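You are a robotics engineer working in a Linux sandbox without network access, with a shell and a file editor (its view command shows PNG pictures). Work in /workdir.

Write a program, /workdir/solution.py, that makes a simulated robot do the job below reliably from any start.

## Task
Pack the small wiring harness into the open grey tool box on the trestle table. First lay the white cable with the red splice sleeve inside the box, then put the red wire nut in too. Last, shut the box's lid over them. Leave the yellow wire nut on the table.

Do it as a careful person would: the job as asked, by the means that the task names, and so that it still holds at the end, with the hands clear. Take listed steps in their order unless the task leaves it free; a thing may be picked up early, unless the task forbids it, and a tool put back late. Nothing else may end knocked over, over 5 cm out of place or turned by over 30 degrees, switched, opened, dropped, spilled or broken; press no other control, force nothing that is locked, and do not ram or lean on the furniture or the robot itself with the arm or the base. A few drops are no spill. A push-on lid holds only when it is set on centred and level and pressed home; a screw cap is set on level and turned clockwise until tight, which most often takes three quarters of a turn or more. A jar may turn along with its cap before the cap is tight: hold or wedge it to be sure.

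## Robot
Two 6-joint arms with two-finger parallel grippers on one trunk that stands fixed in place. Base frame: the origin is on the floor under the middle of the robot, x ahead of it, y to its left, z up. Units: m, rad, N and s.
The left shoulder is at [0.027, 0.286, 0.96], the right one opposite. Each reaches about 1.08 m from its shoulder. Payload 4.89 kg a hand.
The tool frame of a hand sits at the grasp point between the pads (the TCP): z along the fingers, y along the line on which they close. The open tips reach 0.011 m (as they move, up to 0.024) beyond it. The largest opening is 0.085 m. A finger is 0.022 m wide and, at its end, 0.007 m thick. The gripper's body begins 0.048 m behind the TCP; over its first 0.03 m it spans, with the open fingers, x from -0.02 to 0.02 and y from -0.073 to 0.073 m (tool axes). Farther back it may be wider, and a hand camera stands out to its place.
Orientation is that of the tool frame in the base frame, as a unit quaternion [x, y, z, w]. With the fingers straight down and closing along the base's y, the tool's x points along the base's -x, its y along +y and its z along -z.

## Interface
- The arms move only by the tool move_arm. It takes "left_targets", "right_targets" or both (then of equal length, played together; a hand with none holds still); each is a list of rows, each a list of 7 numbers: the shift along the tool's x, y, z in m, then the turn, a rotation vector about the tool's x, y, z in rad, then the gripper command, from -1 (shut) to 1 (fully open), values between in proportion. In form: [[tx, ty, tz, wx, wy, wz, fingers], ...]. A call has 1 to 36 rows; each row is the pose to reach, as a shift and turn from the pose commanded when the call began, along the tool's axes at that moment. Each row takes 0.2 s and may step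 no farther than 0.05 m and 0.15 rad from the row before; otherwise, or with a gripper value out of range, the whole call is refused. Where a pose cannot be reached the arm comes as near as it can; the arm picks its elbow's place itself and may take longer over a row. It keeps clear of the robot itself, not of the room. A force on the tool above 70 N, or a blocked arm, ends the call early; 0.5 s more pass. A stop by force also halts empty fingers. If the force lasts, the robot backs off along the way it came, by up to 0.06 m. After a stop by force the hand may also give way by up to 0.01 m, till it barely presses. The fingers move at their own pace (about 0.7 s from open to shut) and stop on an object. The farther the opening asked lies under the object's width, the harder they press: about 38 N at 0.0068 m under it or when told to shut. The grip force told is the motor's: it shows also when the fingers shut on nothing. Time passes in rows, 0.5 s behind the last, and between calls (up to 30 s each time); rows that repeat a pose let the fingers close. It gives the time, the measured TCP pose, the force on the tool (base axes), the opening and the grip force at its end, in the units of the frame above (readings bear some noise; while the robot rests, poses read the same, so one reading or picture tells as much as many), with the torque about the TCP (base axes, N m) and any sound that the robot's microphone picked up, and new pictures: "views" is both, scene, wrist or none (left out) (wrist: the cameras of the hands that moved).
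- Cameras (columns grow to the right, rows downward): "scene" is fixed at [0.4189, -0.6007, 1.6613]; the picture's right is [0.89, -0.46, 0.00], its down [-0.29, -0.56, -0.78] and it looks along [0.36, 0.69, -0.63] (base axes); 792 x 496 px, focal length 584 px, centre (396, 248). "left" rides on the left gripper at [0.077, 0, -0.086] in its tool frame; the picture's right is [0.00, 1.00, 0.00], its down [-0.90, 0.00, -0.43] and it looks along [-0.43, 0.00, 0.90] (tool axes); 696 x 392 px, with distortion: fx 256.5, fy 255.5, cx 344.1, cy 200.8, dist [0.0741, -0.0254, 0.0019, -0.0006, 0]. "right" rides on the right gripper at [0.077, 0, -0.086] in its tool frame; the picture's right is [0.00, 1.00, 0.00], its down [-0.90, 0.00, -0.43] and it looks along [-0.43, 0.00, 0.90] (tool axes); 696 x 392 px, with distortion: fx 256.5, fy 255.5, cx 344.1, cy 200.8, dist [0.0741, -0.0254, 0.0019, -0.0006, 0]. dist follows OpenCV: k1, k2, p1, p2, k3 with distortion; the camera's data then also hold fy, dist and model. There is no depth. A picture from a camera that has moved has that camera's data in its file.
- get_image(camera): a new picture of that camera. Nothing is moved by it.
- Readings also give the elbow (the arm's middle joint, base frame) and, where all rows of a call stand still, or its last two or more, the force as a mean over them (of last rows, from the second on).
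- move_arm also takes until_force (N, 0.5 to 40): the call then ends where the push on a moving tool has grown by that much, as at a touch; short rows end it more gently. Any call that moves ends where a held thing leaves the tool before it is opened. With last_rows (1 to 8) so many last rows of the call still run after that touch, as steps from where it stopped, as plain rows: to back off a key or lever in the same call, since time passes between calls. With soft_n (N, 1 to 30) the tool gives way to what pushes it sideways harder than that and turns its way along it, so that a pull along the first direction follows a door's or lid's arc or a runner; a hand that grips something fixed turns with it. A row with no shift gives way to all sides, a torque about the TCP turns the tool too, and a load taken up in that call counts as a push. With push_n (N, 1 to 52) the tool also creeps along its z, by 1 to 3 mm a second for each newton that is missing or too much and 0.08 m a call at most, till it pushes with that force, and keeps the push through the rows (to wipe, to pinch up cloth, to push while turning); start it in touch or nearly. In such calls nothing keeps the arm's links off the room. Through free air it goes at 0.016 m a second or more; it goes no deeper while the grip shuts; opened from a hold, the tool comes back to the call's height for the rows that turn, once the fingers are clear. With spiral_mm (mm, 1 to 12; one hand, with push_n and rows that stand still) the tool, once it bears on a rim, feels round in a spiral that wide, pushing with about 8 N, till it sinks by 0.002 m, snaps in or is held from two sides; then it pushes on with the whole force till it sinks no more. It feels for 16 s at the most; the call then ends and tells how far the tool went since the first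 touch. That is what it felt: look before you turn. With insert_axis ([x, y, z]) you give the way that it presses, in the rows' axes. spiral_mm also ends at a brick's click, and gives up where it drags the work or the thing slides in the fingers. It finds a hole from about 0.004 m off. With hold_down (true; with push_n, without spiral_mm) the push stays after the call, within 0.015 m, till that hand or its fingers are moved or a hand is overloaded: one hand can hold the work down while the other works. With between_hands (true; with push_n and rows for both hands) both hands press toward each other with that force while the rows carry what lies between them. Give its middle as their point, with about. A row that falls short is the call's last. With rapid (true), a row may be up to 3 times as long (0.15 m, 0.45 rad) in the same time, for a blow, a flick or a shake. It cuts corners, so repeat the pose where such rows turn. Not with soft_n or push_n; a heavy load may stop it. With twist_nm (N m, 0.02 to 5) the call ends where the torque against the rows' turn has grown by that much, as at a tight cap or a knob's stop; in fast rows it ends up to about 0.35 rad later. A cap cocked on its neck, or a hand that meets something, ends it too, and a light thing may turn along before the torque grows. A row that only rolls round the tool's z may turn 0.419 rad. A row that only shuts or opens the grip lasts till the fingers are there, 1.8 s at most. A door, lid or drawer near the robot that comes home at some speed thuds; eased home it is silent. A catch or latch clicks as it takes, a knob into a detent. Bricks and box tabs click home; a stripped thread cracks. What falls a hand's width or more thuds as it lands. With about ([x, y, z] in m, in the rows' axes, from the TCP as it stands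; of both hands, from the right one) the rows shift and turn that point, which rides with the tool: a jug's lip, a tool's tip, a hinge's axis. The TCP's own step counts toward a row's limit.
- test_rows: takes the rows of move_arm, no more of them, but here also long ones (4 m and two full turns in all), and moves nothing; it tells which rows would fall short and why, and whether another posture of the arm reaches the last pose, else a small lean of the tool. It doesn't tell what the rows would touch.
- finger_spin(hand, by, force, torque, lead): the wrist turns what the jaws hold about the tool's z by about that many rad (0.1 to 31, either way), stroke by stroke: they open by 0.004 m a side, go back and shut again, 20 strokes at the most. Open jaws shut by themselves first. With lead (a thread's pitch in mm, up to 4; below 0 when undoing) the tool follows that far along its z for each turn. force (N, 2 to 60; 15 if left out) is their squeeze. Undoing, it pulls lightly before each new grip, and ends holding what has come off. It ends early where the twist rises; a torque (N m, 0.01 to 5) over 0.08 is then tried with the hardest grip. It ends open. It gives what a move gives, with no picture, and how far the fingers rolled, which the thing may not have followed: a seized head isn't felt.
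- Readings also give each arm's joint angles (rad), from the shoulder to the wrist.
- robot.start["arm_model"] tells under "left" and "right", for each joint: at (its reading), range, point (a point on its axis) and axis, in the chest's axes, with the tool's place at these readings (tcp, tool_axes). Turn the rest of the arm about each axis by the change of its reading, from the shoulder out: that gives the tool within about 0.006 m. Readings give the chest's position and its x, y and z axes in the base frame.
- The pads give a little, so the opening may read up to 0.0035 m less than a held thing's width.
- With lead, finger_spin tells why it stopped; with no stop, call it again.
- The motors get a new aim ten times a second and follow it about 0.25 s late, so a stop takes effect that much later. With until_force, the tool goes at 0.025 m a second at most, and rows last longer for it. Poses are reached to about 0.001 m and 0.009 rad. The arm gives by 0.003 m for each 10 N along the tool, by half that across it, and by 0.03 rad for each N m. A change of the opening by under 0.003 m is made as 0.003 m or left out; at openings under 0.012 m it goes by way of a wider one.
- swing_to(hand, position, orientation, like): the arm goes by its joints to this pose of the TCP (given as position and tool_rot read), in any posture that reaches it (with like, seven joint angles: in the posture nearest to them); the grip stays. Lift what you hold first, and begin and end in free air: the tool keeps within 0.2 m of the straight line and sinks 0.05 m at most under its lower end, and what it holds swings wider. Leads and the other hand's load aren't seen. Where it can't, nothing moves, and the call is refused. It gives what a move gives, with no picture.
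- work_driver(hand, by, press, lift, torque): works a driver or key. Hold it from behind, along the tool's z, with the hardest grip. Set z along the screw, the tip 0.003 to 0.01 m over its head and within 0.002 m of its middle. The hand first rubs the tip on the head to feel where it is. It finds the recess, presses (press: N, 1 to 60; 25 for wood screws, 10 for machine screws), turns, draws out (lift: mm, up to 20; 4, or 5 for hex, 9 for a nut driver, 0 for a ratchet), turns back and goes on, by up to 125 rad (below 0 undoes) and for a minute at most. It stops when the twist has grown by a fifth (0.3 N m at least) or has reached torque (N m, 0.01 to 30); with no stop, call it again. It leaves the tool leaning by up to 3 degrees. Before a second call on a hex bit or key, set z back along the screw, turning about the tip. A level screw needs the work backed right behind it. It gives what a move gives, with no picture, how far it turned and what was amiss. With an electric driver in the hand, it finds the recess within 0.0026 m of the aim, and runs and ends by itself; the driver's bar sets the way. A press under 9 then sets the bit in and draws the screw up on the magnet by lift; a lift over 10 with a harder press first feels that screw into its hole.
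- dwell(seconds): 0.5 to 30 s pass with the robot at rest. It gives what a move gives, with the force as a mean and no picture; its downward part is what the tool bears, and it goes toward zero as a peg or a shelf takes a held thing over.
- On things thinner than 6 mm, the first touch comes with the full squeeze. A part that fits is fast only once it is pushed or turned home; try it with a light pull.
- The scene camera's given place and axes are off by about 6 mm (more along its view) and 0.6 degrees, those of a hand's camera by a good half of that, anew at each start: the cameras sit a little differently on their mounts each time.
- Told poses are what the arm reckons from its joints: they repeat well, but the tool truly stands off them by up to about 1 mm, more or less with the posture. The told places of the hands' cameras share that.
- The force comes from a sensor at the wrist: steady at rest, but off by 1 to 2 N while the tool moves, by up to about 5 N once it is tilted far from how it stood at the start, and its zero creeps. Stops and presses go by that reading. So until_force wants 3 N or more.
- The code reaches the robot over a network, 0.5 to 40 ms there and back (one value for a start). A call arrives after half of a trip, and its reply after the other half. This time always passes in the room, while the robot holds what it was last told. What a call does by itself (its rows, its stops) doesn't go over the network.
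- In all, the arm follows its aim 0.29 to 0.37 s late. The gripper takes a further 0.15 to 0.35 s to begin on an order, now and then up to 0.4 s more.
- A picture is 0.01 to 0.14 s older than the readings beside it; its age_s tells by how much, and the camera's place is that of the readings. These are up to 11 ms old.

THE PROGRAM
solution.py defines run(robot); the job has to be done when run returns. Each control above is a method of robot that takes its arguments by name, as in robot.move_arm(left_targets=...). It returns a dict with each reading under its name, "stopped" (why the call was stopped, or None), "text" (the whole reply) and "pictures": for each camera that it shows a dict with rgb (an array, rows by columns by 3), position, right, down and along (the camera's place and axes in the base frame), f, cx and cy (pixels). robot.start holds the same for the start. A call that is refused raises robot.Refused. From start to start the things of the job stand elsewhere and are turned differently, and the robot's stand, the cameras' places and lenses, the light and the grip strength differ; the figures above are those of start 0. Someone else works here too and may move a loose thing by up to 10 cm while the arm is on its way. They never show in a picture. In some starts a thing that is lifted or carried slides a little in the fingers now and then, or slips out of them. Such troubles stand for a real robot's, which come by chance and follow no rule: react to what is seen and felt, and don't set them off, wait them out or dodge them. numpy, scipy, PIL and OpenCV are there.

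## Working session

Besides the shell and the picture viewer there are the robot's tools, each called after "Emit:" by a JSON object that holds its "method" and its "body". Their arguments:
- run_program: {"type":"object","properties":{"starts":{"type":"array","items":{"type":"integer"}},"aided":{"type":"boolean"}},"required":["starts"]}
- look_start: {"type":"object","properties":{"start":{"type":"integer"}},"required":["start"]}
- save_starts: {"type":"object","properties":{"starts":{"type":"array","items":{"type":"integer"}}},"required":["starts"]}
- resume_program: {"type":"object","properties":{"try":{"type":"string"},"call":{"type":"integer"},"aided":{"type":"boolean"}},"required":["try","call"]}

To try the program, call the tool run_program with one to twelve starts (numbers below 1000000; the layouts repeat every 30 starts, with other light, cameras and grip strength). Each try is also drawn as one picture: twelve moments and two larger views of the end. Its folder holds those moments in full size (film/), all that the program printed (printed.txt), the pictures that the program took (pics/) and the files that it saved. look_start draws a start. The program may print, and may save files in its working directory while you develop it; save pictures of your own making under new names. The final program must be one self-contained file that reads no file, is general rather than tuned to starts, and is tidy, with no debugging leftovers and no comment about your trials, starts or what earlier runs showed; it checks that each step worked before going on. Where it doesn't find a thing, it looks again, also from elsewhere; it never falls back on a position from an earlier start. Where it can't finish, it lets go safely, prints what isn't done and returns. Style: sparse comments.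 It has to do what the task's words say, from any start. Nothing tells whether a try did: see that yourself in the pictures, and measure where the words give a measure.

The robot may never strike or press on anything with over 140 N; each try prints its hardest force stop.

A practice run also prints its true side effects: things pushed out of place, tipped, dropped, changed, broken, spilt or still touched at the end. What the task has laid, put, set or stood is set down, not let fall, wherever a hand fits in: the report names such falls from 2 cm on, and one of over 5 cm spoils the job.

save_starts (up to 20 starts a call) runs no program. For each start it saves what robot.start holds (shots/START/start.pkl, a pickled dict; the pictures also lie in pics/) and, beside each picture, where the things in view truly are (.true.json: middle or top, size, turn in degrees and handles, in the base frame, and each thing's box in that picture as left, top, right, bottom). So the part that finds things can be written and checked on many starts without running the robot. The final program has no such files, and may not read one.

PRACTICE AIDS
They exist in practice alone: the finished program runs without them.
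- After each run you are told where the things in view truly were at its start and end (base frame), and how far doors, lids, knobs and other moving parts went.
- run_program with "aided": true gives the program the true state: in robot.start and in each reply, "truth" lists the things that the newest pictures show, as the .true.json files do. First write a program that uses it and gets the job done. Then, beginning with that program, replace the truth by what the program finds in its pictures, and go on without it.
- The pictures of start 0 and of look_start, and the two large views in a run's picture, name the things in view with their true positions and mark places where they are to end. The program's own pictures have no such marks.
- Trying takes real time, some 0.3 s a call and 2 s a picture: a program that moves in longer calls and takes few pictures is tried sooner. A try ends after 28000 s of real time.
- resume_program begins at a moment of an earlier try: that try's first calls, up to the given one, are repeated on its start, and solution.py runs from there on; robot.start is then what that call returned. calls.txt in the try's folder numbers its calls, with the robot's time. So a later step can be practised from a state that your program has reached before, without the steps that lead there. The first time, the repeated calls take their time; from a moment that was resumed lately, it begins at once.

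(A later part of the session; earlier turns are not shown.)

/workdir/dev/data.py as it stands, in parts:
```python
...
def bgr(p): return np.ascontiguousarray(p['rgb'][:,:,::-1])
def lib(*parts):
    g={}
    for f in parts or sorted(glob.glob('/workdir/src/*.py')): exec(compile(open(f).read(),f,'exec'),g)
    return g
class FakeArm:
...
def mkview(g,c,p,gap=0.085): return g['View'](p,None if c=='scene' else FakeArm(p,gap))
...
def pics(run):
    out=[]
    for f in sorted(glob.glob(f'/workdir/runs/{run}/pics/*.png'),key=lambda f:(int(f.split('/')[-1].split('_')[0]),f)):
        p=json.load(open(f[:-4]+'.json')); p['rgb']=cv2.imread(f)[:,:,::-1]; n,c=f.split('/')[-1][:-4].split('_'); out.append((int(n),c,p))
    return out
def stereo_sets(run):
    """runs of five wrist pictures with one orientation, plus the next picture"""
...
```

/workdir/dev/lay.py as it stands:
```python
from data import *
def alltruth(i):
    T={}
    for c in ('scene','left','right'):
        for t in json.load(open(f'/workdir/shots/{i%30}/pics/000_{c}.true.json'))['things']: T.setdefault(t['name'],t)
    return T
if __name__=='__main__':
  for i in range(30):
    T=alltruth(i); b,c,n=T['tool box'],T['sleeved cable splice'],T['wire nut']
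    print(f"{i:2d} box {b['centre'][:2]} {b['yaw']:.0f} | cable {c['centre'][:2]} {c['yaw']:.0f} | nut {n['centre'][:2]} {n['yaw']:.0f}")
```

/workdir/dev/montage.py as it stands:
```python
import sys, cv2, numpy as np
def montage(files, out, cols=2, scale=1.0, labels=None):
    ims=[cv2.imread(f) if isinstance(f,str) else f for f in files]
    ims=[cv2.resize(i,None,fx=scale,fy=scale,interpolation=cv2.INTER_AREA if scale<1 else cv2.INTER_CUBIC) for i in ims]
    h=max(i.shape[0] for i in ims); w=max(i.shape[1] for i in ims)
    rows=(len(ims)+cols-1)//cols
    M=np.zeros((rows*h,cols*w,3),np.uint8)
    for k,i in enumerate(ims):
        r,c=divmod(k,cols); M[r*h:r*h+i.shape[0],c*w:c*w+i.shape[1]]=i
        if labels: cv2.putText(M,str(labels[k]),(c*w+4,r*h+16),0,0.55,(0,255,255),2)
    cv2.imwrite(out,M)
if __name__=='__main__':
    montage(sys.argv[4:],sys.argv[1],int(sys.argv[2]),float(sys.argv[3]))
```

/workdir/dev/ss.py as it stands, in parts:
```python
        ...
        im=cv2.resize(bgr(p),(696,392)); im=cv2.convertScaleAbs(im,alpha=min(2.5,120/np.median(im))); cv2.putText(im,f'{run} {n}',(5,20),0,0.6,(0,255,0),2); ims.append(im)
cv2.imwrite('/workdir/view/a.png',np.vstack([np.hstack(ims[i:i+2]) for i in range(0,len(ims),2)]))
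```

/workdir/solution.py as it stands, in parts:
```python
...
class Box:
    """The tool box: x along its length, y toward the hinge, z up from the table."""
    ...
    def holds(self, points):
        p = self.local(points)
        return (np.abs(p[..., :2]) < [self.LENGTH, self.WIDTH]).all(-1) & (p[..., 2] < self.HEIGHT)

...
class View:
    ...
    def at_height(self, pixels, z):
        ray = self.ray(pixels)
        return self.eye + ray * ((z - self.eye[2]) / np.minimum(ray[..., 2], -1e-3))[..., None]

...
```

Emit:
{"method": "run_program", "body": {"starts": [295,296,299,300,301,302,303,304], "aided": false}}

```text
start 295: the program ran to its end; ended at 261 s after 102 calls; force stops 0; side effects: none; picture: runs/044_start295/film.png
truly, at the start (base frame, m): sleeved cable splice middle [0.763, 0.423, 0.78], turned -27.0 degrees; tool box middle [0.747, -0.077, 0.836], turned 92.0 degrees; wire nut middle [1.035, 0.341, 0.788], turned 99.0 degrees; tool box lid middle [0.572, -0.084, 0.992], turned to 105.0 degrees (shut 0.0, open 105.0)
truly, at the end (base frame, m): sleeved cable splice middle [0.726, -0.004, 0.784], turned 63.0 degrees; tool box middle [0.747, -0.077, 0.836], turned 92.0 degrees; wire nut middle [0.715, -0.105, 0.792], turned -12.0 degrees; tool box lid middle [0.748, -0.077, 0.942], turned to -0.0 degrees (shut 0.0, open 105.0)
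truly, parts that move: tool box lid turns from 0 (shut) to 105 (open) degrees: 105 at the start, -0 to 105 on the way, -0 at the end; screw gun chuck turns from 0 (shut) to 360 (open) degrees: -0 at the start, -0 to -0 on the way, -0 at the end; screw gun direction switch slides from 0 (shut) to 8 (open) mm: 0 at the start, 0 to 0 on the way, 0 at the end; first cleat screw slides from 0 (shut) to 10 (open) mm: 0 at the start, 0 to 0 on the way, 0 at the end; second cleat screw slides from 0 (shut) to 10 (open) mm: 0 at the start, 0 to 0 on the way, 0 at the end; third cleat screw slides from 0 (shut) to 16 (open) mm: -0 at the start, -0 to -0 on the way, -0 at the end; screw gun trigger slides from 0 (shut) to 8 (open) mm: -0 at the start, -0 to -0 on the way, -0 at the end; pack five release button turns from 0 (shut) to 12 (open) degrees: -0 at the start, -0 to -0 on the way, -0 at the end

start 296: the program ran to its end; ended at 255 s after 104 calls; force stops 0; side effects: none; picture: runs/044_start296/film.png
truly, at the start (base frame, m): sleeved cable splice middle [0.734, 0.217, 0.78], turned 51.0 degrees; tool box middle [0.718, -0.24, 0.836], turned -83.0 degrees; wire nut middle [1.001, 0.092, 0.788], turned 164.0 degrees; tool box lid middle [0.891, -0.219, 0.992], turned to 105.0 degrees (shut 0.0, open 105.0)
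truly, at the end (base frame, m): sleeved cable splice middle [0.709, -0.161, 0.784], turned 81.0 degrees; tool box middle [0.718, -0.24, 0.836], turned -83.0 degrees; wire nut middle [0.725, -0.31, 0.792], turned 63.0 degrees; tool box lid middle [0.717, -0.24, 0.942], turned to -0.0 degrees (shut 0.0, open 105.0)
truly, parts that move: tool box lid turns from 0 (shut) to 105 (open) degrees: 105 at the start, -0 to 105 on the way, -0 at the end; screw gun chuck turns from 0 (shut) to 360 (open) degrees: -0 at the start, -0 to -0 on the way, 0 at the end; screw gun direction switch slides from 0 (shut) to 8 (open) mm: 0 at the start, 0 to 0 on the way, 0 at the end; screw gun trigger slides from 0 (shut) to 8 (open) mm: -0 at the start, -0 to -0 on the way, -0 at the end; pack five release button turns from 0 (shut) to 12 (open) degrees: -0 at the start, -0 to -0 on the way, -0 at the end; second cleat screw slides from 0 (shut) to 10 (open) mm: 0 at the start, 0 to 0 on the way, 0 at the end; first cleat screw slides from 0 (shut) to 10 (open) mm: 0 at the start, 0 to 0 on the way, 0 at the end; third cleat screw slides from 0 (shut) to 16 (open) mm: -0 at the start, -0 to -0 on the way, -0 at the end

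start 299: the program ran to its end; ended at 223 s after 83 calls; force stops 0; side effects: none; picture: runs/044_start299/film.png
truly, at the start (base frame, m): sleeved cable splice middle [0.723, 0.443, 0.78], turned -21.0 degrees; tool box middle [0.691, -0.065, 0.836], turned -92.0 degrees; wire nut middle [0.957, 0.193, 0.788], turned -78.0 degrees; tool box lid middle [0.866, -0.071, 0.992], turned to 105.0 degrees (shut 0.0, open 105.0)
truly, at the end (base frame, m): sleeved cable splice middle [0.691, -0.01, 0.784], turned -62.0 degrees; tool box middle [0.69, -0.065, 0.836], turned -92.0 degrees; wire nut middle [0.686, -0.158, 0.792], turned -122.0 degrees; tool box lid middle [0.689, -0.065, 0.942], turned to -0.0 degrees (shut 0.0, open 105.0)
truly, parts that move: tool box lid turns from 0 (shut) to 105 (open) degrees: 105 at the start, -0 to 105 on the way, -0 at the end; screw gun chuck turns from 0 (shut) to 360 (open) degrees: -0 at the start, -0 to -0 on the way, -0 at the end; first cleat screw slides from 0 (shut) to 10 (open) mm: 0 at the start, 0 to 0 on the way, 0 at the end; second cleat screw slides from 0 (shut) to 10 (open) mm: 0 at the start, 0 to 0 on the way, 0 at the end; third cleat screw slides from 0 (shut) to 16 (open) mm: -0 at the start, -0 to -0 on the way, -0 at the end; screw gun direction switch slides from 0 (shut) to 8 (open) mm: 0 at the start, 0 to 0 on the way, 0 at the end; screw gun trigger slides from 0 (shut) to 8 (open) mm: -0 at the start, -0 to -0 on the way, -0 at the end; pack five release button turns from 0 (shut) to 12 (open) degrees: -0 at the start, -0 to -0 on the way, -0 at the end

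start 300: the program ran to its end; ended at 294 s after 107 calls; force stops 0; side effects: none; picture: runs/044_start300/film.png
truly, at the start (base frame, m): sleeved cable splice middle [0.391, 0.118, 0.78], turned 92.0 degrees; tool box middle [0.889, -0.047, 0.836], turned 4.0 degrees; wire nut middle [0.671, 0.273, 0.788], turned 99.0 degrees; tool box lid middle [0.876, 0.127, 0.992], turned to 105.0 degrees (shut 0.0, open 105.0); screw box middle [0.56, 0.43, 0.872], turned 20.0 degrees
truly, at the end (base frame, m): tool box middle [0.89, -0.046, 0.837], turned 4.0 degrees; tool box lid middle [0.89, -0.047, 0.942], turned to -0.0 degrees (shut 0.0, open 105.0); mesh tape roll middle [0.34, 0.48, 0.851], turned 90.0 degrees
truly, parts that move: tool box lid turns from 0 (shut) to 105 (open) degrees: 105 at the start, -0 to 105 on the way, -0 at the end; screw gun chuck turns from 0 (shut) to 360 (open) degrees: -0 at the start, -0 to -0 on the way, -0 at the end; second cleat screw slides from 0 (shut) to 10 (open) mm: 0 at the start, 0 to 0 on the way, 0 at the end; first cleat screw slides from 0 (shut) to 10 (open) mm: 0 at the start, 0 to 0 on the way, 0 at the end; third cleat screw slides from 0 (shut) to 16 (open) mm: -0 at the start, -0 to -0 on the way, -0 at the end; screw gun direction switch slides from 0 (shut) to 8 (open) mm: 0 at the start, 0 to 0 on the way, 0 at the end; table charger switch turns from 0 (shut) to 52 (open) degrees: -0 at the start, -0 to -0 on the way, -0 at the end; screw gun trigger slides from 0 (shut) to 8 (open) mm: -0 at the start, -0 to -0 on the way, -0 at the end

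start 301: the program ran to its end; ended at 251 s after 101 calls; force stops 0; side effects: none; picture: runs/044_start301/film.png
truly, at the start (base frame, m): sleeved cable splice middle [0.665, 0.39, 0.78], turned 48.0 degrees; tool box middle [0.69, -0.1, 0.836], turned -90.0 degrees; wire nut middle [0.982, 0.312, 0.788], turned -93.0 degrees; tool box lid middle [0.865, -0.1, 0.992], turned to 105.0 degrees (shut 0.0, open 105.0)
truly, at the end (base frame, m): sleeved cable splice middle [0.693, -0.021, 0.784], turned 60.0 degrees; tool box middle [0.69, -0.1, 0.836], turned -90.0 degrees; wire nut middle [0.692, -0.144, 0.792], turned -175.0 degrees; tool box lid middle [0.689, -0.1, 0.942], turned to -0.0 degrees (shut 0.0, open 105.0)
truly, parts that move: tool box lid turns from 0 (shut) to 105 (open) degrees: 105 at the start, -0 to 105 on the way, -0 at the end; screw gun chuck turns from 0 (shut) to 360 (open) degrees: -0 at the start, -0 to -0 on the way, -0 at the end; third cleat screw slides from 0 (shut) to 16 (open) mm: -0 at the start, -0 to -0 on the way, -0 at the end; screw gun direction switch slides from 0 (shut) to 8 (open) mm: 0 at the start, 0 to 0 on the way, 0 at the end; second cleat screw slides from 0 (shut) to 10 (open) mm: 0 at the start, 0 to 0 on the way, 0 at the end; screw gun trigger slides from 0 (shut) to 8 (open) mm: -0 at the start, -0 to -0 on the way, -0 at the end; first cleat screw slides from 0 (shut) to 10 (open) mm: 0 at the start, 0 to 0 on the way, 0 at the end; table charger switch turns from 0 (shut) to 52 (open) degrees: -0 at the start, -0 to -0 on the way, -0 at the end

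start 302: the program ran to its end; ended at 226 s after 83 calls; force stops 0; side effects: none; picture: runs/044_start302/film.png
truly, at the start (base frame, m): sleeved cable splice middle [0.71, 0.304, 0.78], turned -104.0 degrees; tool box middle [0.733, -0.158, 0.836], turned 84.0 degrees; wire nut middle [1.045, 0.362, 0.788], turned 39.0 degrees; tool box lid middle [0.559, -0.139, 0.992], turned to 105.0 degrees (shut 0.0, open 105.0)
truly, at the end (base frame, m): sleeved cable splice middle [0.721, -0.129, 0.784], turned 53.0 degrees; tool box middle [0.733, -0.158, 0.836], turned 84.0 degrees; wire nut middle [0.707, -0.207, 0.792], turned -68.0 degrees; tool box lid middle [0.734, -0.158, 0.942], turned to -0.0 degrees (shut 0.0, open 105.0)
truly, parts that move: tool box lid turns from 0 (shut) to 105 (open) degrees: 105 at the start, -0 to 105 on the way, -0 at the end; screw gun chuck turns from 0 (shut) to 360 (open) degrees: -0 at the start, -0 to -0 on the way, -0 at the end; screw gun direction switch slides from 0 (shut) to 8 (open) mm: 0 at the start, 0 to 0 on the way, 0 at the end; screw gun trigger slides from 0 (shut) to 8 (open) mm: -0 at the start, -0 to -0 on the way, -0 at the end; pack five release button turns from 0 (shut) to 12 (open) degrees: -0 at the start, -0 to -0 on the way, -0 at the end; second cleat screw slides from 0 (shut) to 10 (open) mm: 0 at the start, 0 to 0 on the way, 0 at the end; first cleat screw slides from 0 (shut) to 10 (open) mm: 0 at the start, 0 to 0 on the way, 0 at the end; table charger switch turns from 0 (shut) to 52 (open) degrees: -0 at the start, -0 to -0 on the way, -0 at the end

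start 303: the program ran to its end; ended at 216 s after 83 calls; force stops 0; side effects: none; picture: runs/044_start303/film.png
truly, at the start (base frame, m): sleeved cable splice middle [0.758, 0.26, 0.78], turned 152.0 degrees; tool box middle [0.74, -0.2, 0.836], turned -90.0 degrees; wire nut middle [0.884, 0.238, 0.788], turned -138.0 degrees; tool box lid middle [0.915, -0.2, 0.992], turned to 105.0 degrees (shut 0.0, open 105.0)
truly, at the end (base frame, m): sleeved cable splice middle [0.741, -0.127, 0.784], turned -121.0 degrees; tool box middle [0.739, -0.2, 0.836], turned -90.0 degrees; wire nut middle [0.756, -0.205, 0.792], turned 162.0 degrees; tool box lid middle [0.738, -0.2, 0.942], turned to -0.0 degrees (shut 0.0, open 105.0)
truly, parts that move: tool box lid turns from 0 (shut) to 105 (open) degrees: 105 at the start, -0 to 105 on the way, -0 at the end; screw gun chuck turns from 0 (shut) to 360 (open) degrees: -0 at the start, -0 to -0 on the way, -0 at the end; screw gun direction switch slides from 0 (shut) to 8 (open) mm: 0 at the start, 0 to 0 on the way, 0 at the end; screw gun trigger slides from 0 (shut) to 8 (open) mm: -0 at the start, -0 to -0 on the way, -0 at the end; second cleat screw slides from 0 (shut) to 10 (open) mm: 0 at the start, 0 to 0 on the way, 0 at the end; third cleat screw slides from 0 (shut) to 16 (open) mm: -0 at the start, -0 to -0 on the way, -0 at the end; pack five release button turns from 0 (shut) to 12 (open) degrees: -0 at the start, -0 to -0 on the way, -0 at the end; first cleat screw slides from 0 (shut) to 10 (open) mm: 0 at the start, 0 to 0 on the way, 0 at the end

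start 304: the program ran to its end; ended at 224 s after 83 calls; force stops 0; side effects: none; picture: runs/044_start304/film.png
truly, at the start (base frame, m): sleeved cable splice middle [0.792, 0.269, 0.78], turned 124.0 degrees; tool box middle [0.74, -0.1, 0.836], turned -90.0 degrees; wire nut middle [0.88, 0.221, 0.788], turned 137.0 degrees; tool box lid middle [0.915, -0.1, 0.992], turned to 105.0 degrees (shut 0.0, open 105.0)
truly, at the end (base frame, m): sleeved cable splice middle [0.738, -0.047, 0.784], turned 106.0 degrees; tool box middle [0.739, -0.1, 0.836], turned -90.0 degrees; wire nut middle [0.721, -0.149, 0.792], turned 25.0 degrees; tool box lid middle [0.738, -0.1, 0.942], turned to -0.0 degrees (shut 0.0, open 105.0)
truly, parts that move: tool box lid turns from 0 (shut) to 105 (open) degrees: 105 at the start, -0 to 105 on the way, -0 at the end; screw gun chuck turns from 0 (shut) to 360 (open) degrees: -0 at the start, -0 to -0 on the way, -0 at the end; screw gun direction switch slides from 0 (shut) to 8 (open) mm: 0 at the start, 0 to 0 on the way, 0 at the end; screw gun trigger slides from 0 (shut) to 8 (open) mm: -0 at the start, -0 to -0 on the way, -0 at the end; third cleat screw slides from 0 (shut) to 16 (open) mm: -0 at the start, -0 to -0 on the way, -0 at the end; second cleat screw slides from 0 (shut) to 10 (open) mm: 0 at the start, 0 to 0 on the way, 0 at the end; first cleat screw slides from 0 (shut) to 10 (open) mm: 0 at the start, 0 to 0 on the way, 0 at the end; pack six release button turns from 0 (shut) to 12 (open) degrees: -0 at the start, -0 to -0 on the way, -0 at the end
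```

View /workdir/runs/044_start300/film.png

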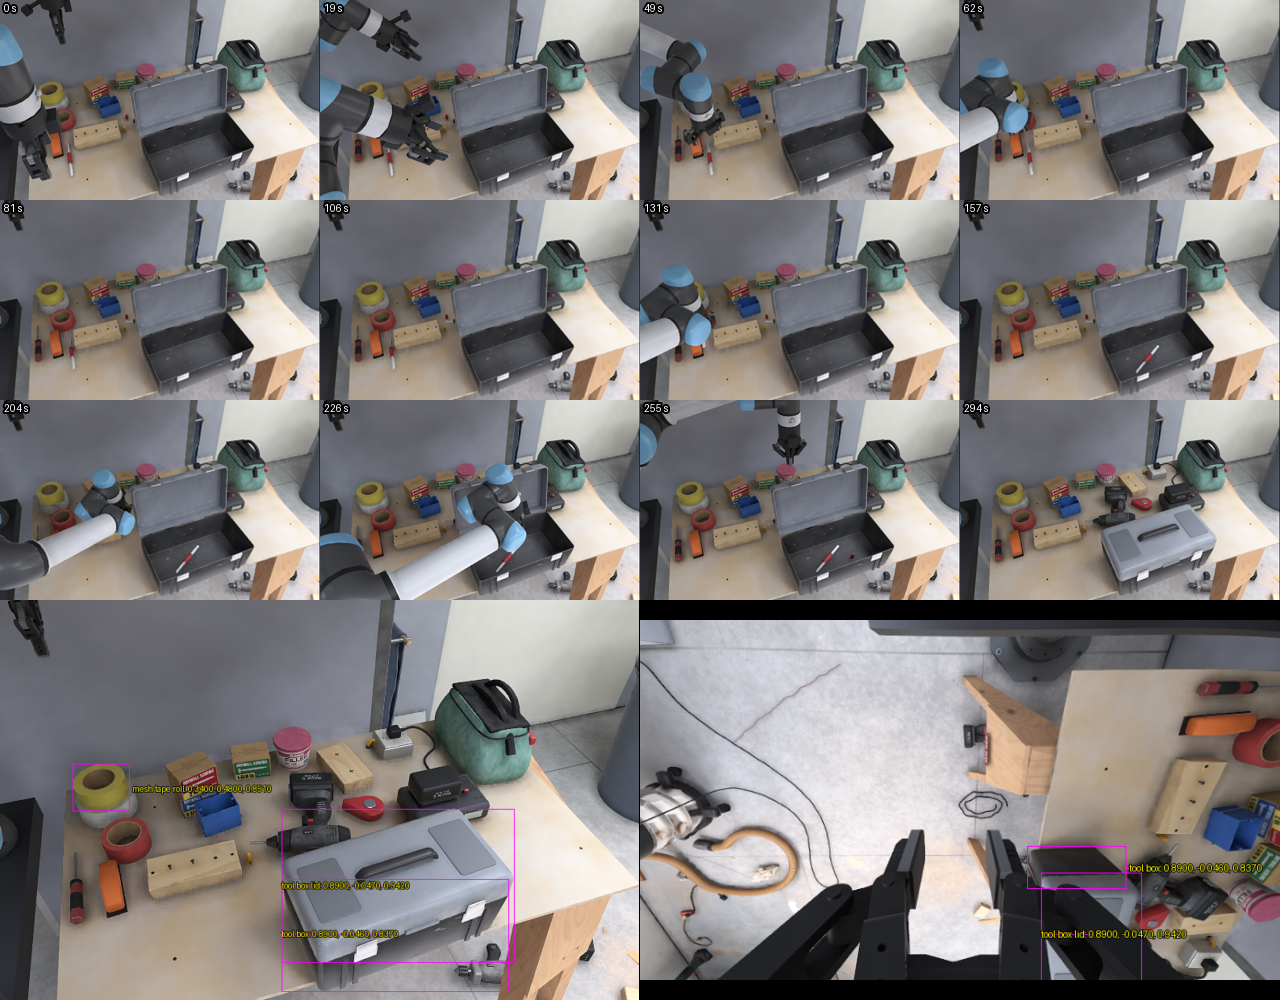

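```bash
cd /workdir && md5sum solution.py runs/044_*/solution.py | awk '{print $1}' | uniq -c; cat runs/044_*/printed.txt | wc -c; cd dev && cat > t_story.py <<'EOF'
from data import *
from lay import alltruth
g=lib(); Box=g['Box']; np.set_printoptions(precision=3,suppress=True)
for d in sys.argv[1:]:
    run=d.split('/')[-1]; i=int(run.split('start')[1]); T=alltruth(i); b=T['tool box']; box=Box(*b['centre'][:2],np.radians(b['yaw']))
    sets={S[0][0]:S for S in stereo_sets(run)}; used={q[0] for S in sets.values() for q in S}; out=[]
    P=pics(run)
    for k,(n,c,p) in enumerate(P):
        if n in sets:
            V=[mkview(g,cc,pp) for _,cc,pp in sets[n]]; aim=V[0].at_height([V[0].K[0,2],V[0].K[1,2]-25],0.78); best=None
            for item in (g['Cable'],g['Nut']):
                for s in g['sightings'](item,V[0],box):
                    dist=np.linalg.norm(s.place-aim)
                    if s.rating>0.3 and dist<0.09 and (best is None or dist<best[0]): best=(dist,item.__name__,s.place)
            out.append(f"M{n}:{best[1]}{best[2][:2]}" if best else f"M{n}:?")
        elif n not in used and n>12:
            if c=='scene': out.append('scene'); continue
            a=FakeArm(p); out.append(f"{c[0]}{n}z{a.p[2]:.2f}"+('in' if box.holds(np.r_[a.p[:2],0.78]) else ''))
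    print(run,' '.join(out),flush=True)
EOF
ls -d ../runs/04[34]_* | xargs -P 2 -n 8 python3 t_story.py | sort
```

```text
      9 fb3a71102ba3d50d69d8943beb67fc8b
0
043_start287 M16:Cable[0.645 0.109] l33z0.85 l36z0.80 l44z0.98in scene l52z0.98in M56:Nut[0.976 0.117] l75z0.86 l78z0.80 l82z0.97 M84:Nut[1.026 0.073] l101z0.84 M106:Nut[1.027 0.072] l133z0.97in scene l140z0.97in r143z1.16 scene
043_start288 M15:Cable[0.747 0.272] l31z0.86 l34z0.98 M37:Cable[0.808 0.266] l54z0.86 l57z0.80 M67:Cable[0.808 0.267] l92z0.98 M95:Cable[0.837 0.176] l110z0.86 l113z0.80 l120z0.97in scene l127z0.97in M129:Nut[0.89  0.203] l145z0.86 l148z0.80 l156z0.97in scene l163z0.97in r166z1.15 scene
043_start289 M16:Cable[0.631 0.322] l33z0.86 l36z0.80 l44z0.97in scene l52z0.97in M54:Nut[0.825 0.208] l70z0.85 l74z0.80 l82z0.98in scene l89z0.98in r93z1.16 scene
043_start290 M16:Cable[ 0.425 -0.019] l32z0.85 l35z0.80 l43z0.98in scene l51z0.98in M53:Nut[0.533 0.314] l69z0.86 l73z0.80 l82z0.98in scene l89z0.98in r93z1.16 scene
043_start291 M16:Cable[ 0.45  -0.058] r34z0.85 l39z0.98 M42:Cable[ 0.355 -0.044] r60z0.85 r63z0.80 r71z0.97in scene r79z0.97in M83:Nut[0.499 0.142] r100z0.86 r103z0.80 r111z0.97in scene r118z0.97in l122z1.16 scene
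043_start292 M16:Cable[0.644 0.312] l32z0.86 l35z0.80 l44z0.98in scene l52z0.98in M56:Nut[0.963 0.162] l73z0.86 l77z0.80 l85z0.97in scene l92z0.98in r96z1.15 scene
043_start293 M16:Cable[0.698 0.357] l32z0.86 l35z0.80 l39z0.98 M41:Cable[0.757 0.352] l58z0.86 l61z0.80 l69z0.98in scene l77z0.97in M79:Nut[1.035 0.301] l95z0.86 l98z0.80 l106z0.98in scene l113z0.98in r117z1.15 scene
043_start294 M16:Cable[0.717 0.02 ] l33z0.86 l36z0.80 l44z0.98in scene l52z0.98in M55:Nut[0.971 0.178] l72z0.86 l76z0.80 l84z0.97in scene l91z0.97in r95z1.16 scene
044_start295 M16:Cable[0.765 0.423] l32z0.86 l35z0.80 l44z0.97in scene l52z0.97in M54:Nut[1.035 0.338] l71z0.86 l75z0.98 M78:Nut[1.072 0.382] l93z0.85 l97z0.80 l105z0.97in scene l112z0.97in r116z1.16 scene
044_start296 M16:Cable[0.735 0.225] l33z0.85 l36z0.80 M45:Cable[0.737 0.213] l71z0.98in scene l79z0.98in M81:Nut[1.007 0.094] l98z0.85 l102z0.80 l109z0.97in scene l116z0.97in r120z1.15 scene
044_start299 M15:Cable[0.718 0.445] l31z0.85 l34z0.80 l42z0.97in scene l50z0.97in M54:Nut[0.961 0.198] l70z0.86 l74z0.80 l82z0.98in scene l89z0.98in r93z1.15 scene
044_start300 M15:Cable[0.389 0.119] r34z0.85 r37z0.80 M43:Cable[0.402 0.146] r61z0.85 r64z0.80 r73z0.98in scene r80z0.97in M84:Nut[0.674 0.272] r101z0.85 r104z0.80 r111z0.97in scene r118z0.97in l122z1.16 scene
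044_start301 M15:Cable[0.668 0.391] l32z0.85 l36z0.98 M38:Cable[0.627 0.318] l55z0.86 l58z0.80 l66z0.97in scene l74z0.97in M76:Nut[0.985 0.31 ] l93z0.86 l97z0.80 l104z0.98in scene l111z0.98in r115z1.15 scene
044_start302 M16:Cable[0.713 0.304] l33z0.85 l36z0.80 l45z0.97in scene l53z0.97in M55:Nut[1.046 0.359] l71z0.86 l75z0.80 l84z0.97in scene l91z0.98in r95z1.16 scene
044_start303 M15:Cable[0.761 0.262] l31z0.86 l34z0.80 l42z0.98in scene l50z0.98in M52:Nut[0.885 0.237] l69z0.86 l73z0.80 l82z0.98in scene l89z0.98in r93z1.15 scene
044_start304 M15:Cable[0.793 0.268] l32z0.86 l35z0.80 l43z0.97in scene l51z0.97in M54:Nut[0.877 0.219] l71z0.85 l75z0.80 l83z0.98in scene l90z0.98in r94z1.15 scene
```

```bash
cd /workdir/dev && cat > t_five.py <<'EOF'
from data import *
cases=[('043_start287',[75,78,82,101]),('043_start288',[54,57,92,95]),('043_start293',[32,35,39,41]),('044_start296',[16,33,36,45]),('044_start300',[15,34,37,43])]
rows=[]
for run,ks in cases:
    P={n:p for n,c,p in pics(run)}; ims=[]
    for k in ks:
        im=cv2.resize(bgr(P[k]),(464,261)); im=cv2.convertScaleAbs(im,alpha=min(2.5,120/np.median(im))); cv2.putText(im,f'{run[-3:]} #{k}',(5,18),0,0.6,(0,255,0),2); ims.append(im)
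    rows.append(np.hstack(ims))
cv2.imwrite('/workdir/view/a.png',np.vstack(rows))
EOF
python3 t_five.py; cd ..; for spec in "043_start287 56 106" "043_start288 40 80" "043_start293 22 34" "044_start296 22 38" "044_start300 22 38"; do set -- $spec; echo "$1: $(sed -n "$2,$3p" runs/$1/calls.txt | awk '{printf "%s:%s%s ", $1, $2, ($4=="get_image"?"P":"")}')"; done
```

```text
043_start287: 56:137.6 57:143.1 58:143.1P 59:145.6 60:148.0 61:148.0P 62:151.0 63:153.2 64:153.2P 65:155.1 66:155.1P 67:156.7 68:156.7P 69:158.4 70:158.4P 71:160.1 72:160.1P 73:161.7 74:161.7P 75:166.4 76:170.8 77:170.8P 78:180.4 79:188.2 80:188.2P 81:190.7 82:194.1 83:200.4 84:200.4P 85:202.3 86:202.3P 87:203.9 88:203.9P 89:205.6 90:205.6P 91:207.2 92:207.2P 93:211.7 94:216.1 95:216.1P 96:226.0 97:232.7 98:235.0 99:237.2 100:239.8 101:240.7 102:242.5 103:244.9 104:247.9 105:253.2 106:258.0 
043_start288: 40:78.4P 41:85.5 42:91.0 43:91.0P 44:93.5 45:96.0 46:96.0P 47:98.2 48:99.1 49:101.6 50:103.3 51:105.2 52:107.4 53:107.4P 54:109.1 55:109.2P 56:110.9 57:110.9P 58:112.7 59:112.7P 60:114.5 61:114.5P 62:120.0 63:120.0P 64:127.0 65:132.5 66:135.0 67:137.5 68:139.7 69:140.6 70:143.1 71:145.8 72:148.2 73:150.4 74:150.4P 75:152.7 76:152.7P 77:154.4 78:154.4P 79:156.2 80:156.2P 
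043_start293: 22:48.7P 23:52.8 24:58.3 25:58.3P 26:60.7 27:63.1 28:63.1P 29:66.2 30:68.1 31:68.1P 32:70.0 33:70.0P 34:71.7 
044_start296: 22:48.9P 23:54.5 24:59.9 25:59.9P 26:62.3 27:64.7 28:64.7P 29:67.0 30:67.8 31:70.2 32:72.7 33:73.5 34:75.6 35:75.7P 36:77.3 37:77.3P 38:78.9 
044_start300: 22:48.9P 23:56.8 24:62.1 25:67.6 26:67.6P 27:70.0 28:72.5 29:72.5P 30:75.6 31:81.3 32:84.8 33:84.8P 34:85.8 35:85.8P 36:87.5 37:87.5P 38:89.2 
```

View /workdir/view/a.png

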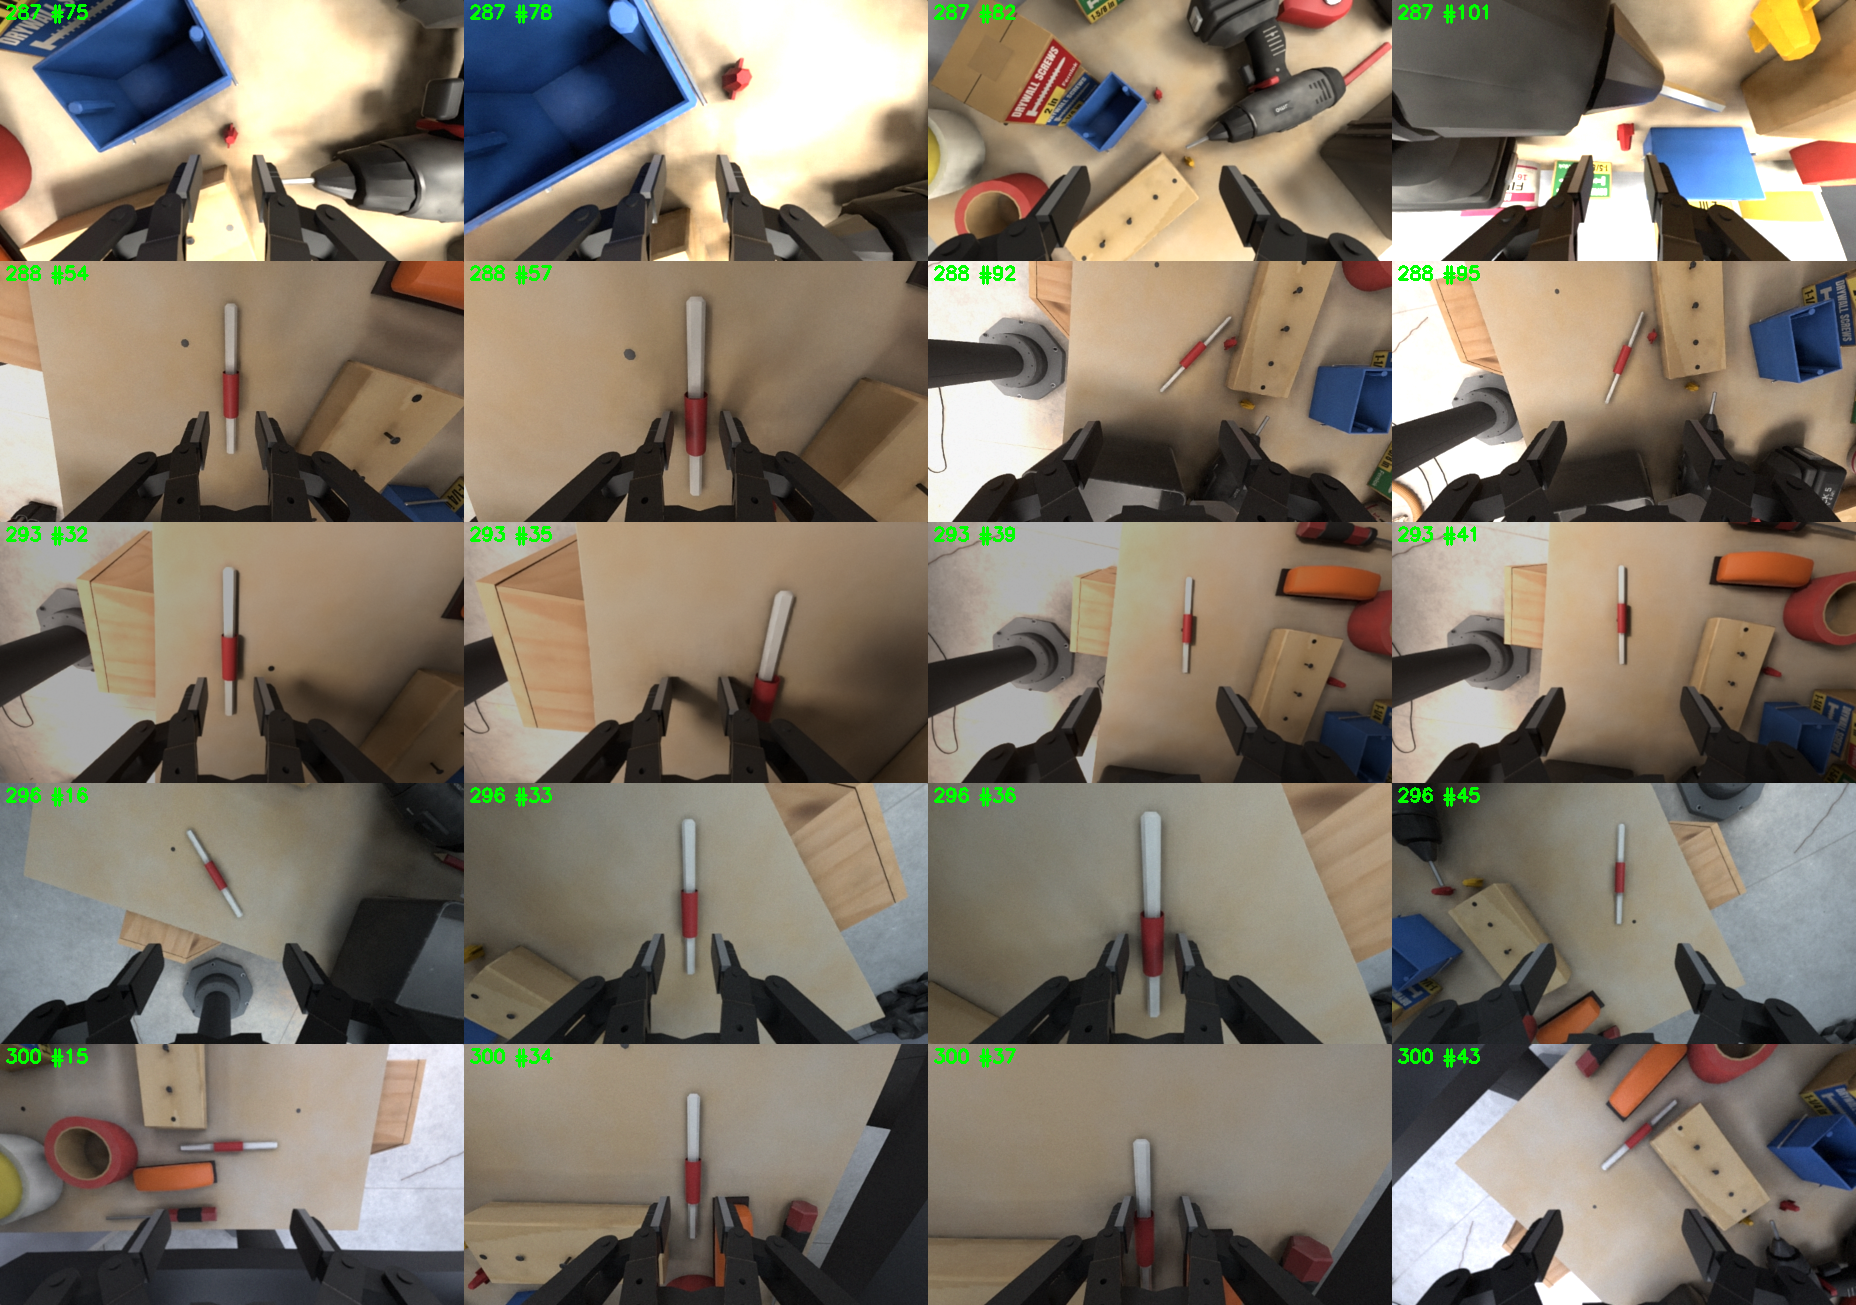

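Emit:
{"method": "run_program", "body": {"starts": [305,306,307,308,309,310,371], "aided": false}}

```text
start 305: the program ran to its end; ended at 212 s after 82 calls; force stops 0; side effects: none; picture: runs/045_start305/film.png
truly, at the start (base frame, m): sleeved cable splice middle [0.703, 0.284, 0.78], turned 98.0 degrees; tool box middle [0.701, -0.197, 0.836], turned -86.0 degrees; wire nut middle [0.832, 0.144, 0.788], turned -82.0 degrees; tool box lid middle [0.875, -0.186, 0.992], turned to 105.0 degrees (shut 0.0, open 105.0)
truly, at the end (base frame, m): sleeved cable splice middle [0.696, -0.146, 0.784], turned 64.0 degrees; tool box middle [0.7, -0.197, 0.836], turned -86.0 degrees; wire nut middle [0.728, -0.193, 0.792], turned 171.0 degrees; tool box lid middle [0.699, -0.197, 0.942], turned to -0.0 degrees (shut 0.0, open 105.0)
truly, parts that move: tool box lid turns from 0 (shut) to 105 (open) degrees: 105 at the start, -0 to 105 on the way, -0 at the end; screw gun chuck turns from 0 (shut) to 360 (open) degrees: -0 at the start, -0 to -0 on the way, -0 at the end; screw gun direction switch slides from 0 (shut) to 8 (open) mm: 0 at the start, 0 to 0 on the way, 0 at the end; screw gun trigger slides from 0 (shut) to 8 (open) mm: -0 at the start, -0 to -0 on the way, -0 at the end; third cleat screw slides from 0 (shut) to 16 (open) mm: -0 at the start, -0 to -0 on the way, -0 at the end; first cleat screw slides from 0 (shut) to 10 (open) mm: 0 at the start, 0 to 0 on the way, 0 at the end; second cleat screw slides from 0 (shut) to 10 (open) mm: 0 at the start, 0 to 0 on the way, 0 at the end; pack six release button turns from 0 (shut) to 12 (open) degrees: -0 at the start, -0 to -0 on the way, -0 at the end

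start 306: the program ran to its end; ended at 266 s after 105 calls; force stops 0; side effects: none; picture: runs/045_start306/film.png
truly, at the start (base frame, m): sleeved cable splice middle [0.742, 0.322, 0.78], turned 12.0 degrees; tool box middle [0.69, -0.15, 0.836], turned -90.0 degrees; wire nut middle [0.996, 0.285, 0.788], turned -8.0 degrees; tool box lid middle [0.865, -0.15, 0.992], turned to 105.0 degrees (shut 0.0, open 105.0)
truly, at the end (base frame, m): sleeved cable splice middle [0.688, -0.096, 0.784], turned -60.0 degrees; tool box middle [0.689, -0.15, 0.836], turned -90.0 degrees; wire nut middle [0.719, -0.247, 0.792], turned -33.0 degrees; tool box lid middle [0.688, -0.15, 0.942], turned to -0.0 degrees (shut 0.0, open 105.0)
truly, parts that move: tool box lid turns from 0 (shut) to 105 (open) degrees: 105 at the start, -0 to 105 on the way, -0 at the end; screw gun chuck turns from 0 (shut) to 360 (open) degrees: -0 at the start, -0 to -0 on the way, -0 at the end; screw gun direction switch slides from 0 (shut) to 8 (open) mm: 0 at the start, 0 to 0 on the way, 0 at the end; screw gun trigger slides from 0 (shut) to 8 (open) mm: -0 at the start, -0 to -0 on the way, -0 at the end; third cleat screw slides from 0 (shut) to 16 (open) mm: -0 at the start, -0 to -0 on the way, -0 at the end; second cleat screw slides from 0 (shut) to 10 (open) mm: 0 at the start, 0 to 0 on the way, 0 at the end; first cleat screw slides from 0 (shut) to 10 (open) mm: 0 at the start, 0 to 0 on the way, 0 at the end; pack five release button turns from 0 (shut) to 12 (open) degrees: -0 at the start, -0 to -0 on the way, -0 at the end

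start 307: the program ran to its end; ended at 256 s after 102 calls; force stops 0; side effects: none; picture: runs/045_start307/film.png
truly, at the start (base frame, m): sleeved cable splice middle [0.686, 0.339, 0.78], turned 125.0 degrees; tool box middle [0.69, -0.15, 0.836], turned -90.0 degrees; wire nut middle [0.977, 0.232, 0.788], turned 70.0 degrees; tool box lid middle [0.865, -0.15, 0.992], turned to 105.0 degrees (shut 0.0, open 105.0)
truly, at the end (base frame, m): sleeved cable splice middle [0.691, -0.099, 0.784], turned 90.0 degrees; tool box middle [0.689, -0.15, 0.836], turned -90.0 degrees; wire nut middle [0.691, -0.225, 0.792], turned 119.0 degrees; tool box lid middle [0.688, -0.15, 0.942], turned to -0.0 degrees (shut 0.0, open 105.0)
truly, parts that move: tool box lid turns from 0 (shut) to 105 (open) degrees: 105 at the start, -0 to 105 on the way, -0 at the end; screw gun chuck turns from 0 (shut) to 360 (open) degrees: -0 at the start, -0 to -0 on the way, -0 at the end; screw gun direction switch slides from 0 (shut) to 8 (open) mm: 0 at the start, 0 to 0 on the way, 0 at the end; screw gun trigger slides from 0 (shut) to 8 (open) mm: -0 at the start, -0 to -0 on the way, -0 at the end; second cleat screw slides from 0 (shut) to 10 (open) mm: 0 at the start, 0 to 0 on the way, 0 at the end; third cleat screw slides from 0 (shut) to 16 (open) mm: -0 at the start, -0 to -0 on the way, -0 at the end; pack five release button turns from 0 (shut) to 12 (open) degrees: -0 at the start, -0 to -0 on the way, -0 at the end; first cleat screw slides from 0 (shut) to 10 (open) mm: 0 at the start, 0 to 0 on the way, 0 at the end

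start 308: the program ran to its end; ended at 251 s after 104 calls; force stops 0; side effects: none; picture: runs/045_start308/film.png
truly, at the start (base frame, m): sleeved cable splice middle [0.664, 0.354, 0.78], turned -54.0 degrees; tool box middle [0.736, -0.089, 0.836], turned 99.0 degrees; wire nut middle [0.889, 0.26, 0.788], turned -123.0 degrees; tool box lid middle [0.564, -0.117, 0.992], turned to 105.0 degrees (shut 0.0, open 105.0)
truly, at the end (base frame, m): sleeved cable splice middle [0.709, -0.047, 0.784], turned -96.0 degrees; tool box middle [0.736, -0.089, 0.836], turned 99.0 degrees; wire nut middle [0.725, -0.146, 0.792], turned 156.0 degrees; tool box lid middle [0.737, -0.089, 0.942], turned to -0.0 degrees (shut 0.0, open 105.0)
truly, parts that move: tool box lid turns from 0 (shut) to 105 (open) degrees: 105 at the start, -0 to 105 on the way, -0 at the end; screw gun chuck turns from 0 (shut) to 360 (open) degrees: -0 at the start, -0 to -0 on the way, -0 at the end; screw gun direction switch slides from 0 (shut) to 8 (open) mm: 0 at the start, 0 to 0 on the way, 0 at the end; screw gun trigger slides from 0 (shut) to 8 (open) mm: -0 at the start, -0 to -0 on the way, -0 at the end; third cleat screw slides from 0 (shut) to 16 (open) mm: -0 at the start, -0 to -0 on the way, -0 at the end; second cleat screw slides from 0 (shut) to 10 (open) mm: 0 at the start, 0 to 0 on the way, 0 at the end; first cleat screw slides from 0 (shut) to 10 (open) mm: 0 at the start, 0 to 0 on the way, 0 at the end; table charger switch turns from 0 (shut) to 52 (open) degrees: -0 at the start, -0 to -0 on the way, -0 at the end

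start 309: the program ran to its end; ended at 216 s after 84 calls; force stops 0; side effects: none; picture: runs/045_start309/film.png
truly, at the start (base frame, m): sleeved cable splice middle [0.724, 0.197, 0.78], turned -93.0 degrees; tool box middle [0.708, -0.14, 0.836], turned 91.0 degrees; wire nut middle [0.835, 0.197, 0.788], turned 173.0 degrees; tool box lid middle [0.533, -0.145, 0.992], turned to 105.0 degrees (shut 0.0, open 105.0)
truly, at the end (base frame, m): sleeved cable splice middle [0.691, -0.088, 0.784], turned -103.0 degrees; tool box middle [0.708, -0.14, 0.836], turned 92.0 degrees; wire nut middle [0.709, -0.163, 0.792], turned -49.0 degrees; tool box lid middle [0.709, -0.14, 0.942], turned to -0.0 degrees (shut 0.0, open 105.0)
truly, parts that move: tool box lid turns from 0 (shut) to 105 (open) degrees: 105 at the start, -0 to 105 on the way, -0 at the end; screw gun chuck turns from 0 (shut) to 360 (open) degrees: -0 at the start, -0 to -0 on the way, -0 at the end; screw gun direction switch slides from 0 (shut) to 8 (open) mm: 0 at the start, 0 to 0 on the way, 0 at the end; screw gun trigger slides from 0 (shut) to 8 (open) mm: -0 at the start, -0 to -0 on the way, -0 at the end; pack five release button turns from 0 (shut) to 12 (open) degrees: -0 at the start, -0 to -0 on the way, -0 at the end; third cleat screw slides from 0 (shut) to 16 (open) mm: -0 at the start, -0 to -0 on the way, -0 at the end; second cleat screw slides from 0 (shut) to 10 (open) mm: 0 at the start, 0 to 0 on the way, 0 at the end; first cleat screw slides from 0 (shut) to 10 (open) mm: 0 at the start, 0 to 0 on the way, 0 at the end

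start 310: the program ran to its end; ended at 226 s after 83 calls; force stops 0; side effects: none; picture: runs/045_start310/film.png
truly, at the start (base frame, m): sleeved cable splice middle [0.683, 0.442, 0.78], turned 26.0 degrees; tool box middle [0.69, -0.1, 0.836], turned -90.0 degrees; wire nut middle [0.823, 0.177, 0.788], turned -147.0 degrees; tool box lid middle [0.865, -0.1, 0.992], turned to 105.0 degrees (shut 0.0, open 105.0)
truly, at the end (base frame, m): sleeved cable splice middle [0.687, -0.048, 0.784], turned -60.0 degrees; tool box middle [0.689, -0.1, 0.836], turned -90.0 degrees; wire nut middle [0.688, -0.149, 0.792], turned -124.0 degrees; tool box lid middle [0.688, -0.1, 0.942], turned to -0.0 degrees (shut 0.0, open 105.0)
truly, parts that move: tool box lid turns from 0 (shut) to 105 (open) degrees: 105 at the start, -0 to 105 on the way, -0 at the end; screw gun chuck turns from 0 (shut) to 360 (open) degrees: -0 at the start, -0 to -0 on the way, -0 at the end; first cleat screw slides from 0 (shut) to 10 (open) mm: 0 at the start, 0 to 0 on the way, 0 at the end; second cleat screw slides from 0 (shut) to 10 (open) mm: 0 at the start, 0 to 0 on the way, 0 at the end; third cleat screw slides from 0 (shut) to 16 (open) mm: -0 at the start, -0 to -0 on the way, -0 at the end; screw gun direction switch slides from 0 (shut) to 8 (open) mm: 0 at the start, 0 to 0 on the way, 0 at the end; screw gun trigger slides from 0 (shut) to 8 (open) mm: -0 at the start, -0 to -0 on the way, -0 at the end; table charger switch turns from 0 (shut) to 52 (open) degrees: -0 at the start, -0 to -0 on the way, -0 at the end

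start 371: the program ran to its end; ended at 276 s after 106 calls; force stops 0; side effects: none; picture: runs/045_start371/film.png
truly, at the start (base frame, m): sleeved cable splice middle [0.696, 0.166, 0.78], turned -104.0 degrees; tool box middle [0.69, -0.15, 0.836], turned -90.0 degrees; wire nut middle [0.942, 0.12, 0.788], turned 63.0 degrees; tool box lid middle [0.865, -0.15, 0.992], turned to 105.0 degrees (shut 0.0, open 105.0)
truly, at the end (base frame, m): sleeved cable splice middle [0.69, -0.102, 0.784], turned -120.0 degrees; tool box middle [0.689, -0.15, 0.836], turned -90.0 degrees; wire nut middle [0.708, -0.205, 0.792], turned -23.0 degrees; tool box lid middle [0.688, -0.15, 0.942], turned to -0.0 degrees (shut 0.0, open 105.0)
truly, parts that move: tool box lid turns from 0 (shut) to 105 (open) degrees: 105 at the start, -0 to 105 on the way, -0 at the end; screw gun chuck turns from 0 (shut) to 360 (open) degrees: -0 at the start, -0 to -0 on the way, -0 at the end; screw gun direction switch slides from 0 (shut) to 8 (open) mm: 0 at the start, 0 to 0 on the way, 0 at the end; screw gun trigger slides from 0 (shut) to 8 (open) mm: -0 at the start, -0 to -0 on the way, -0 at the end; pack five release button turns from 0 (shut) to 12 (open) degrees: -0 at the start, -0 to -0 on the way, -0 at the end; third cleat screw slides from 0 (shut) to 16 (open) mm: -0 at the start, -0 to -0 on the way, -0 at the end; second cleat screw slides from 0 (shut) to 10 (open) mm: 0 at the start, 0 to 0 on the way, 0 at the end; first cleat screw slides from 0 (shut) to 10 (open) mm: 0 at the start, 0 to 0 on the way, 0 at the end
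```

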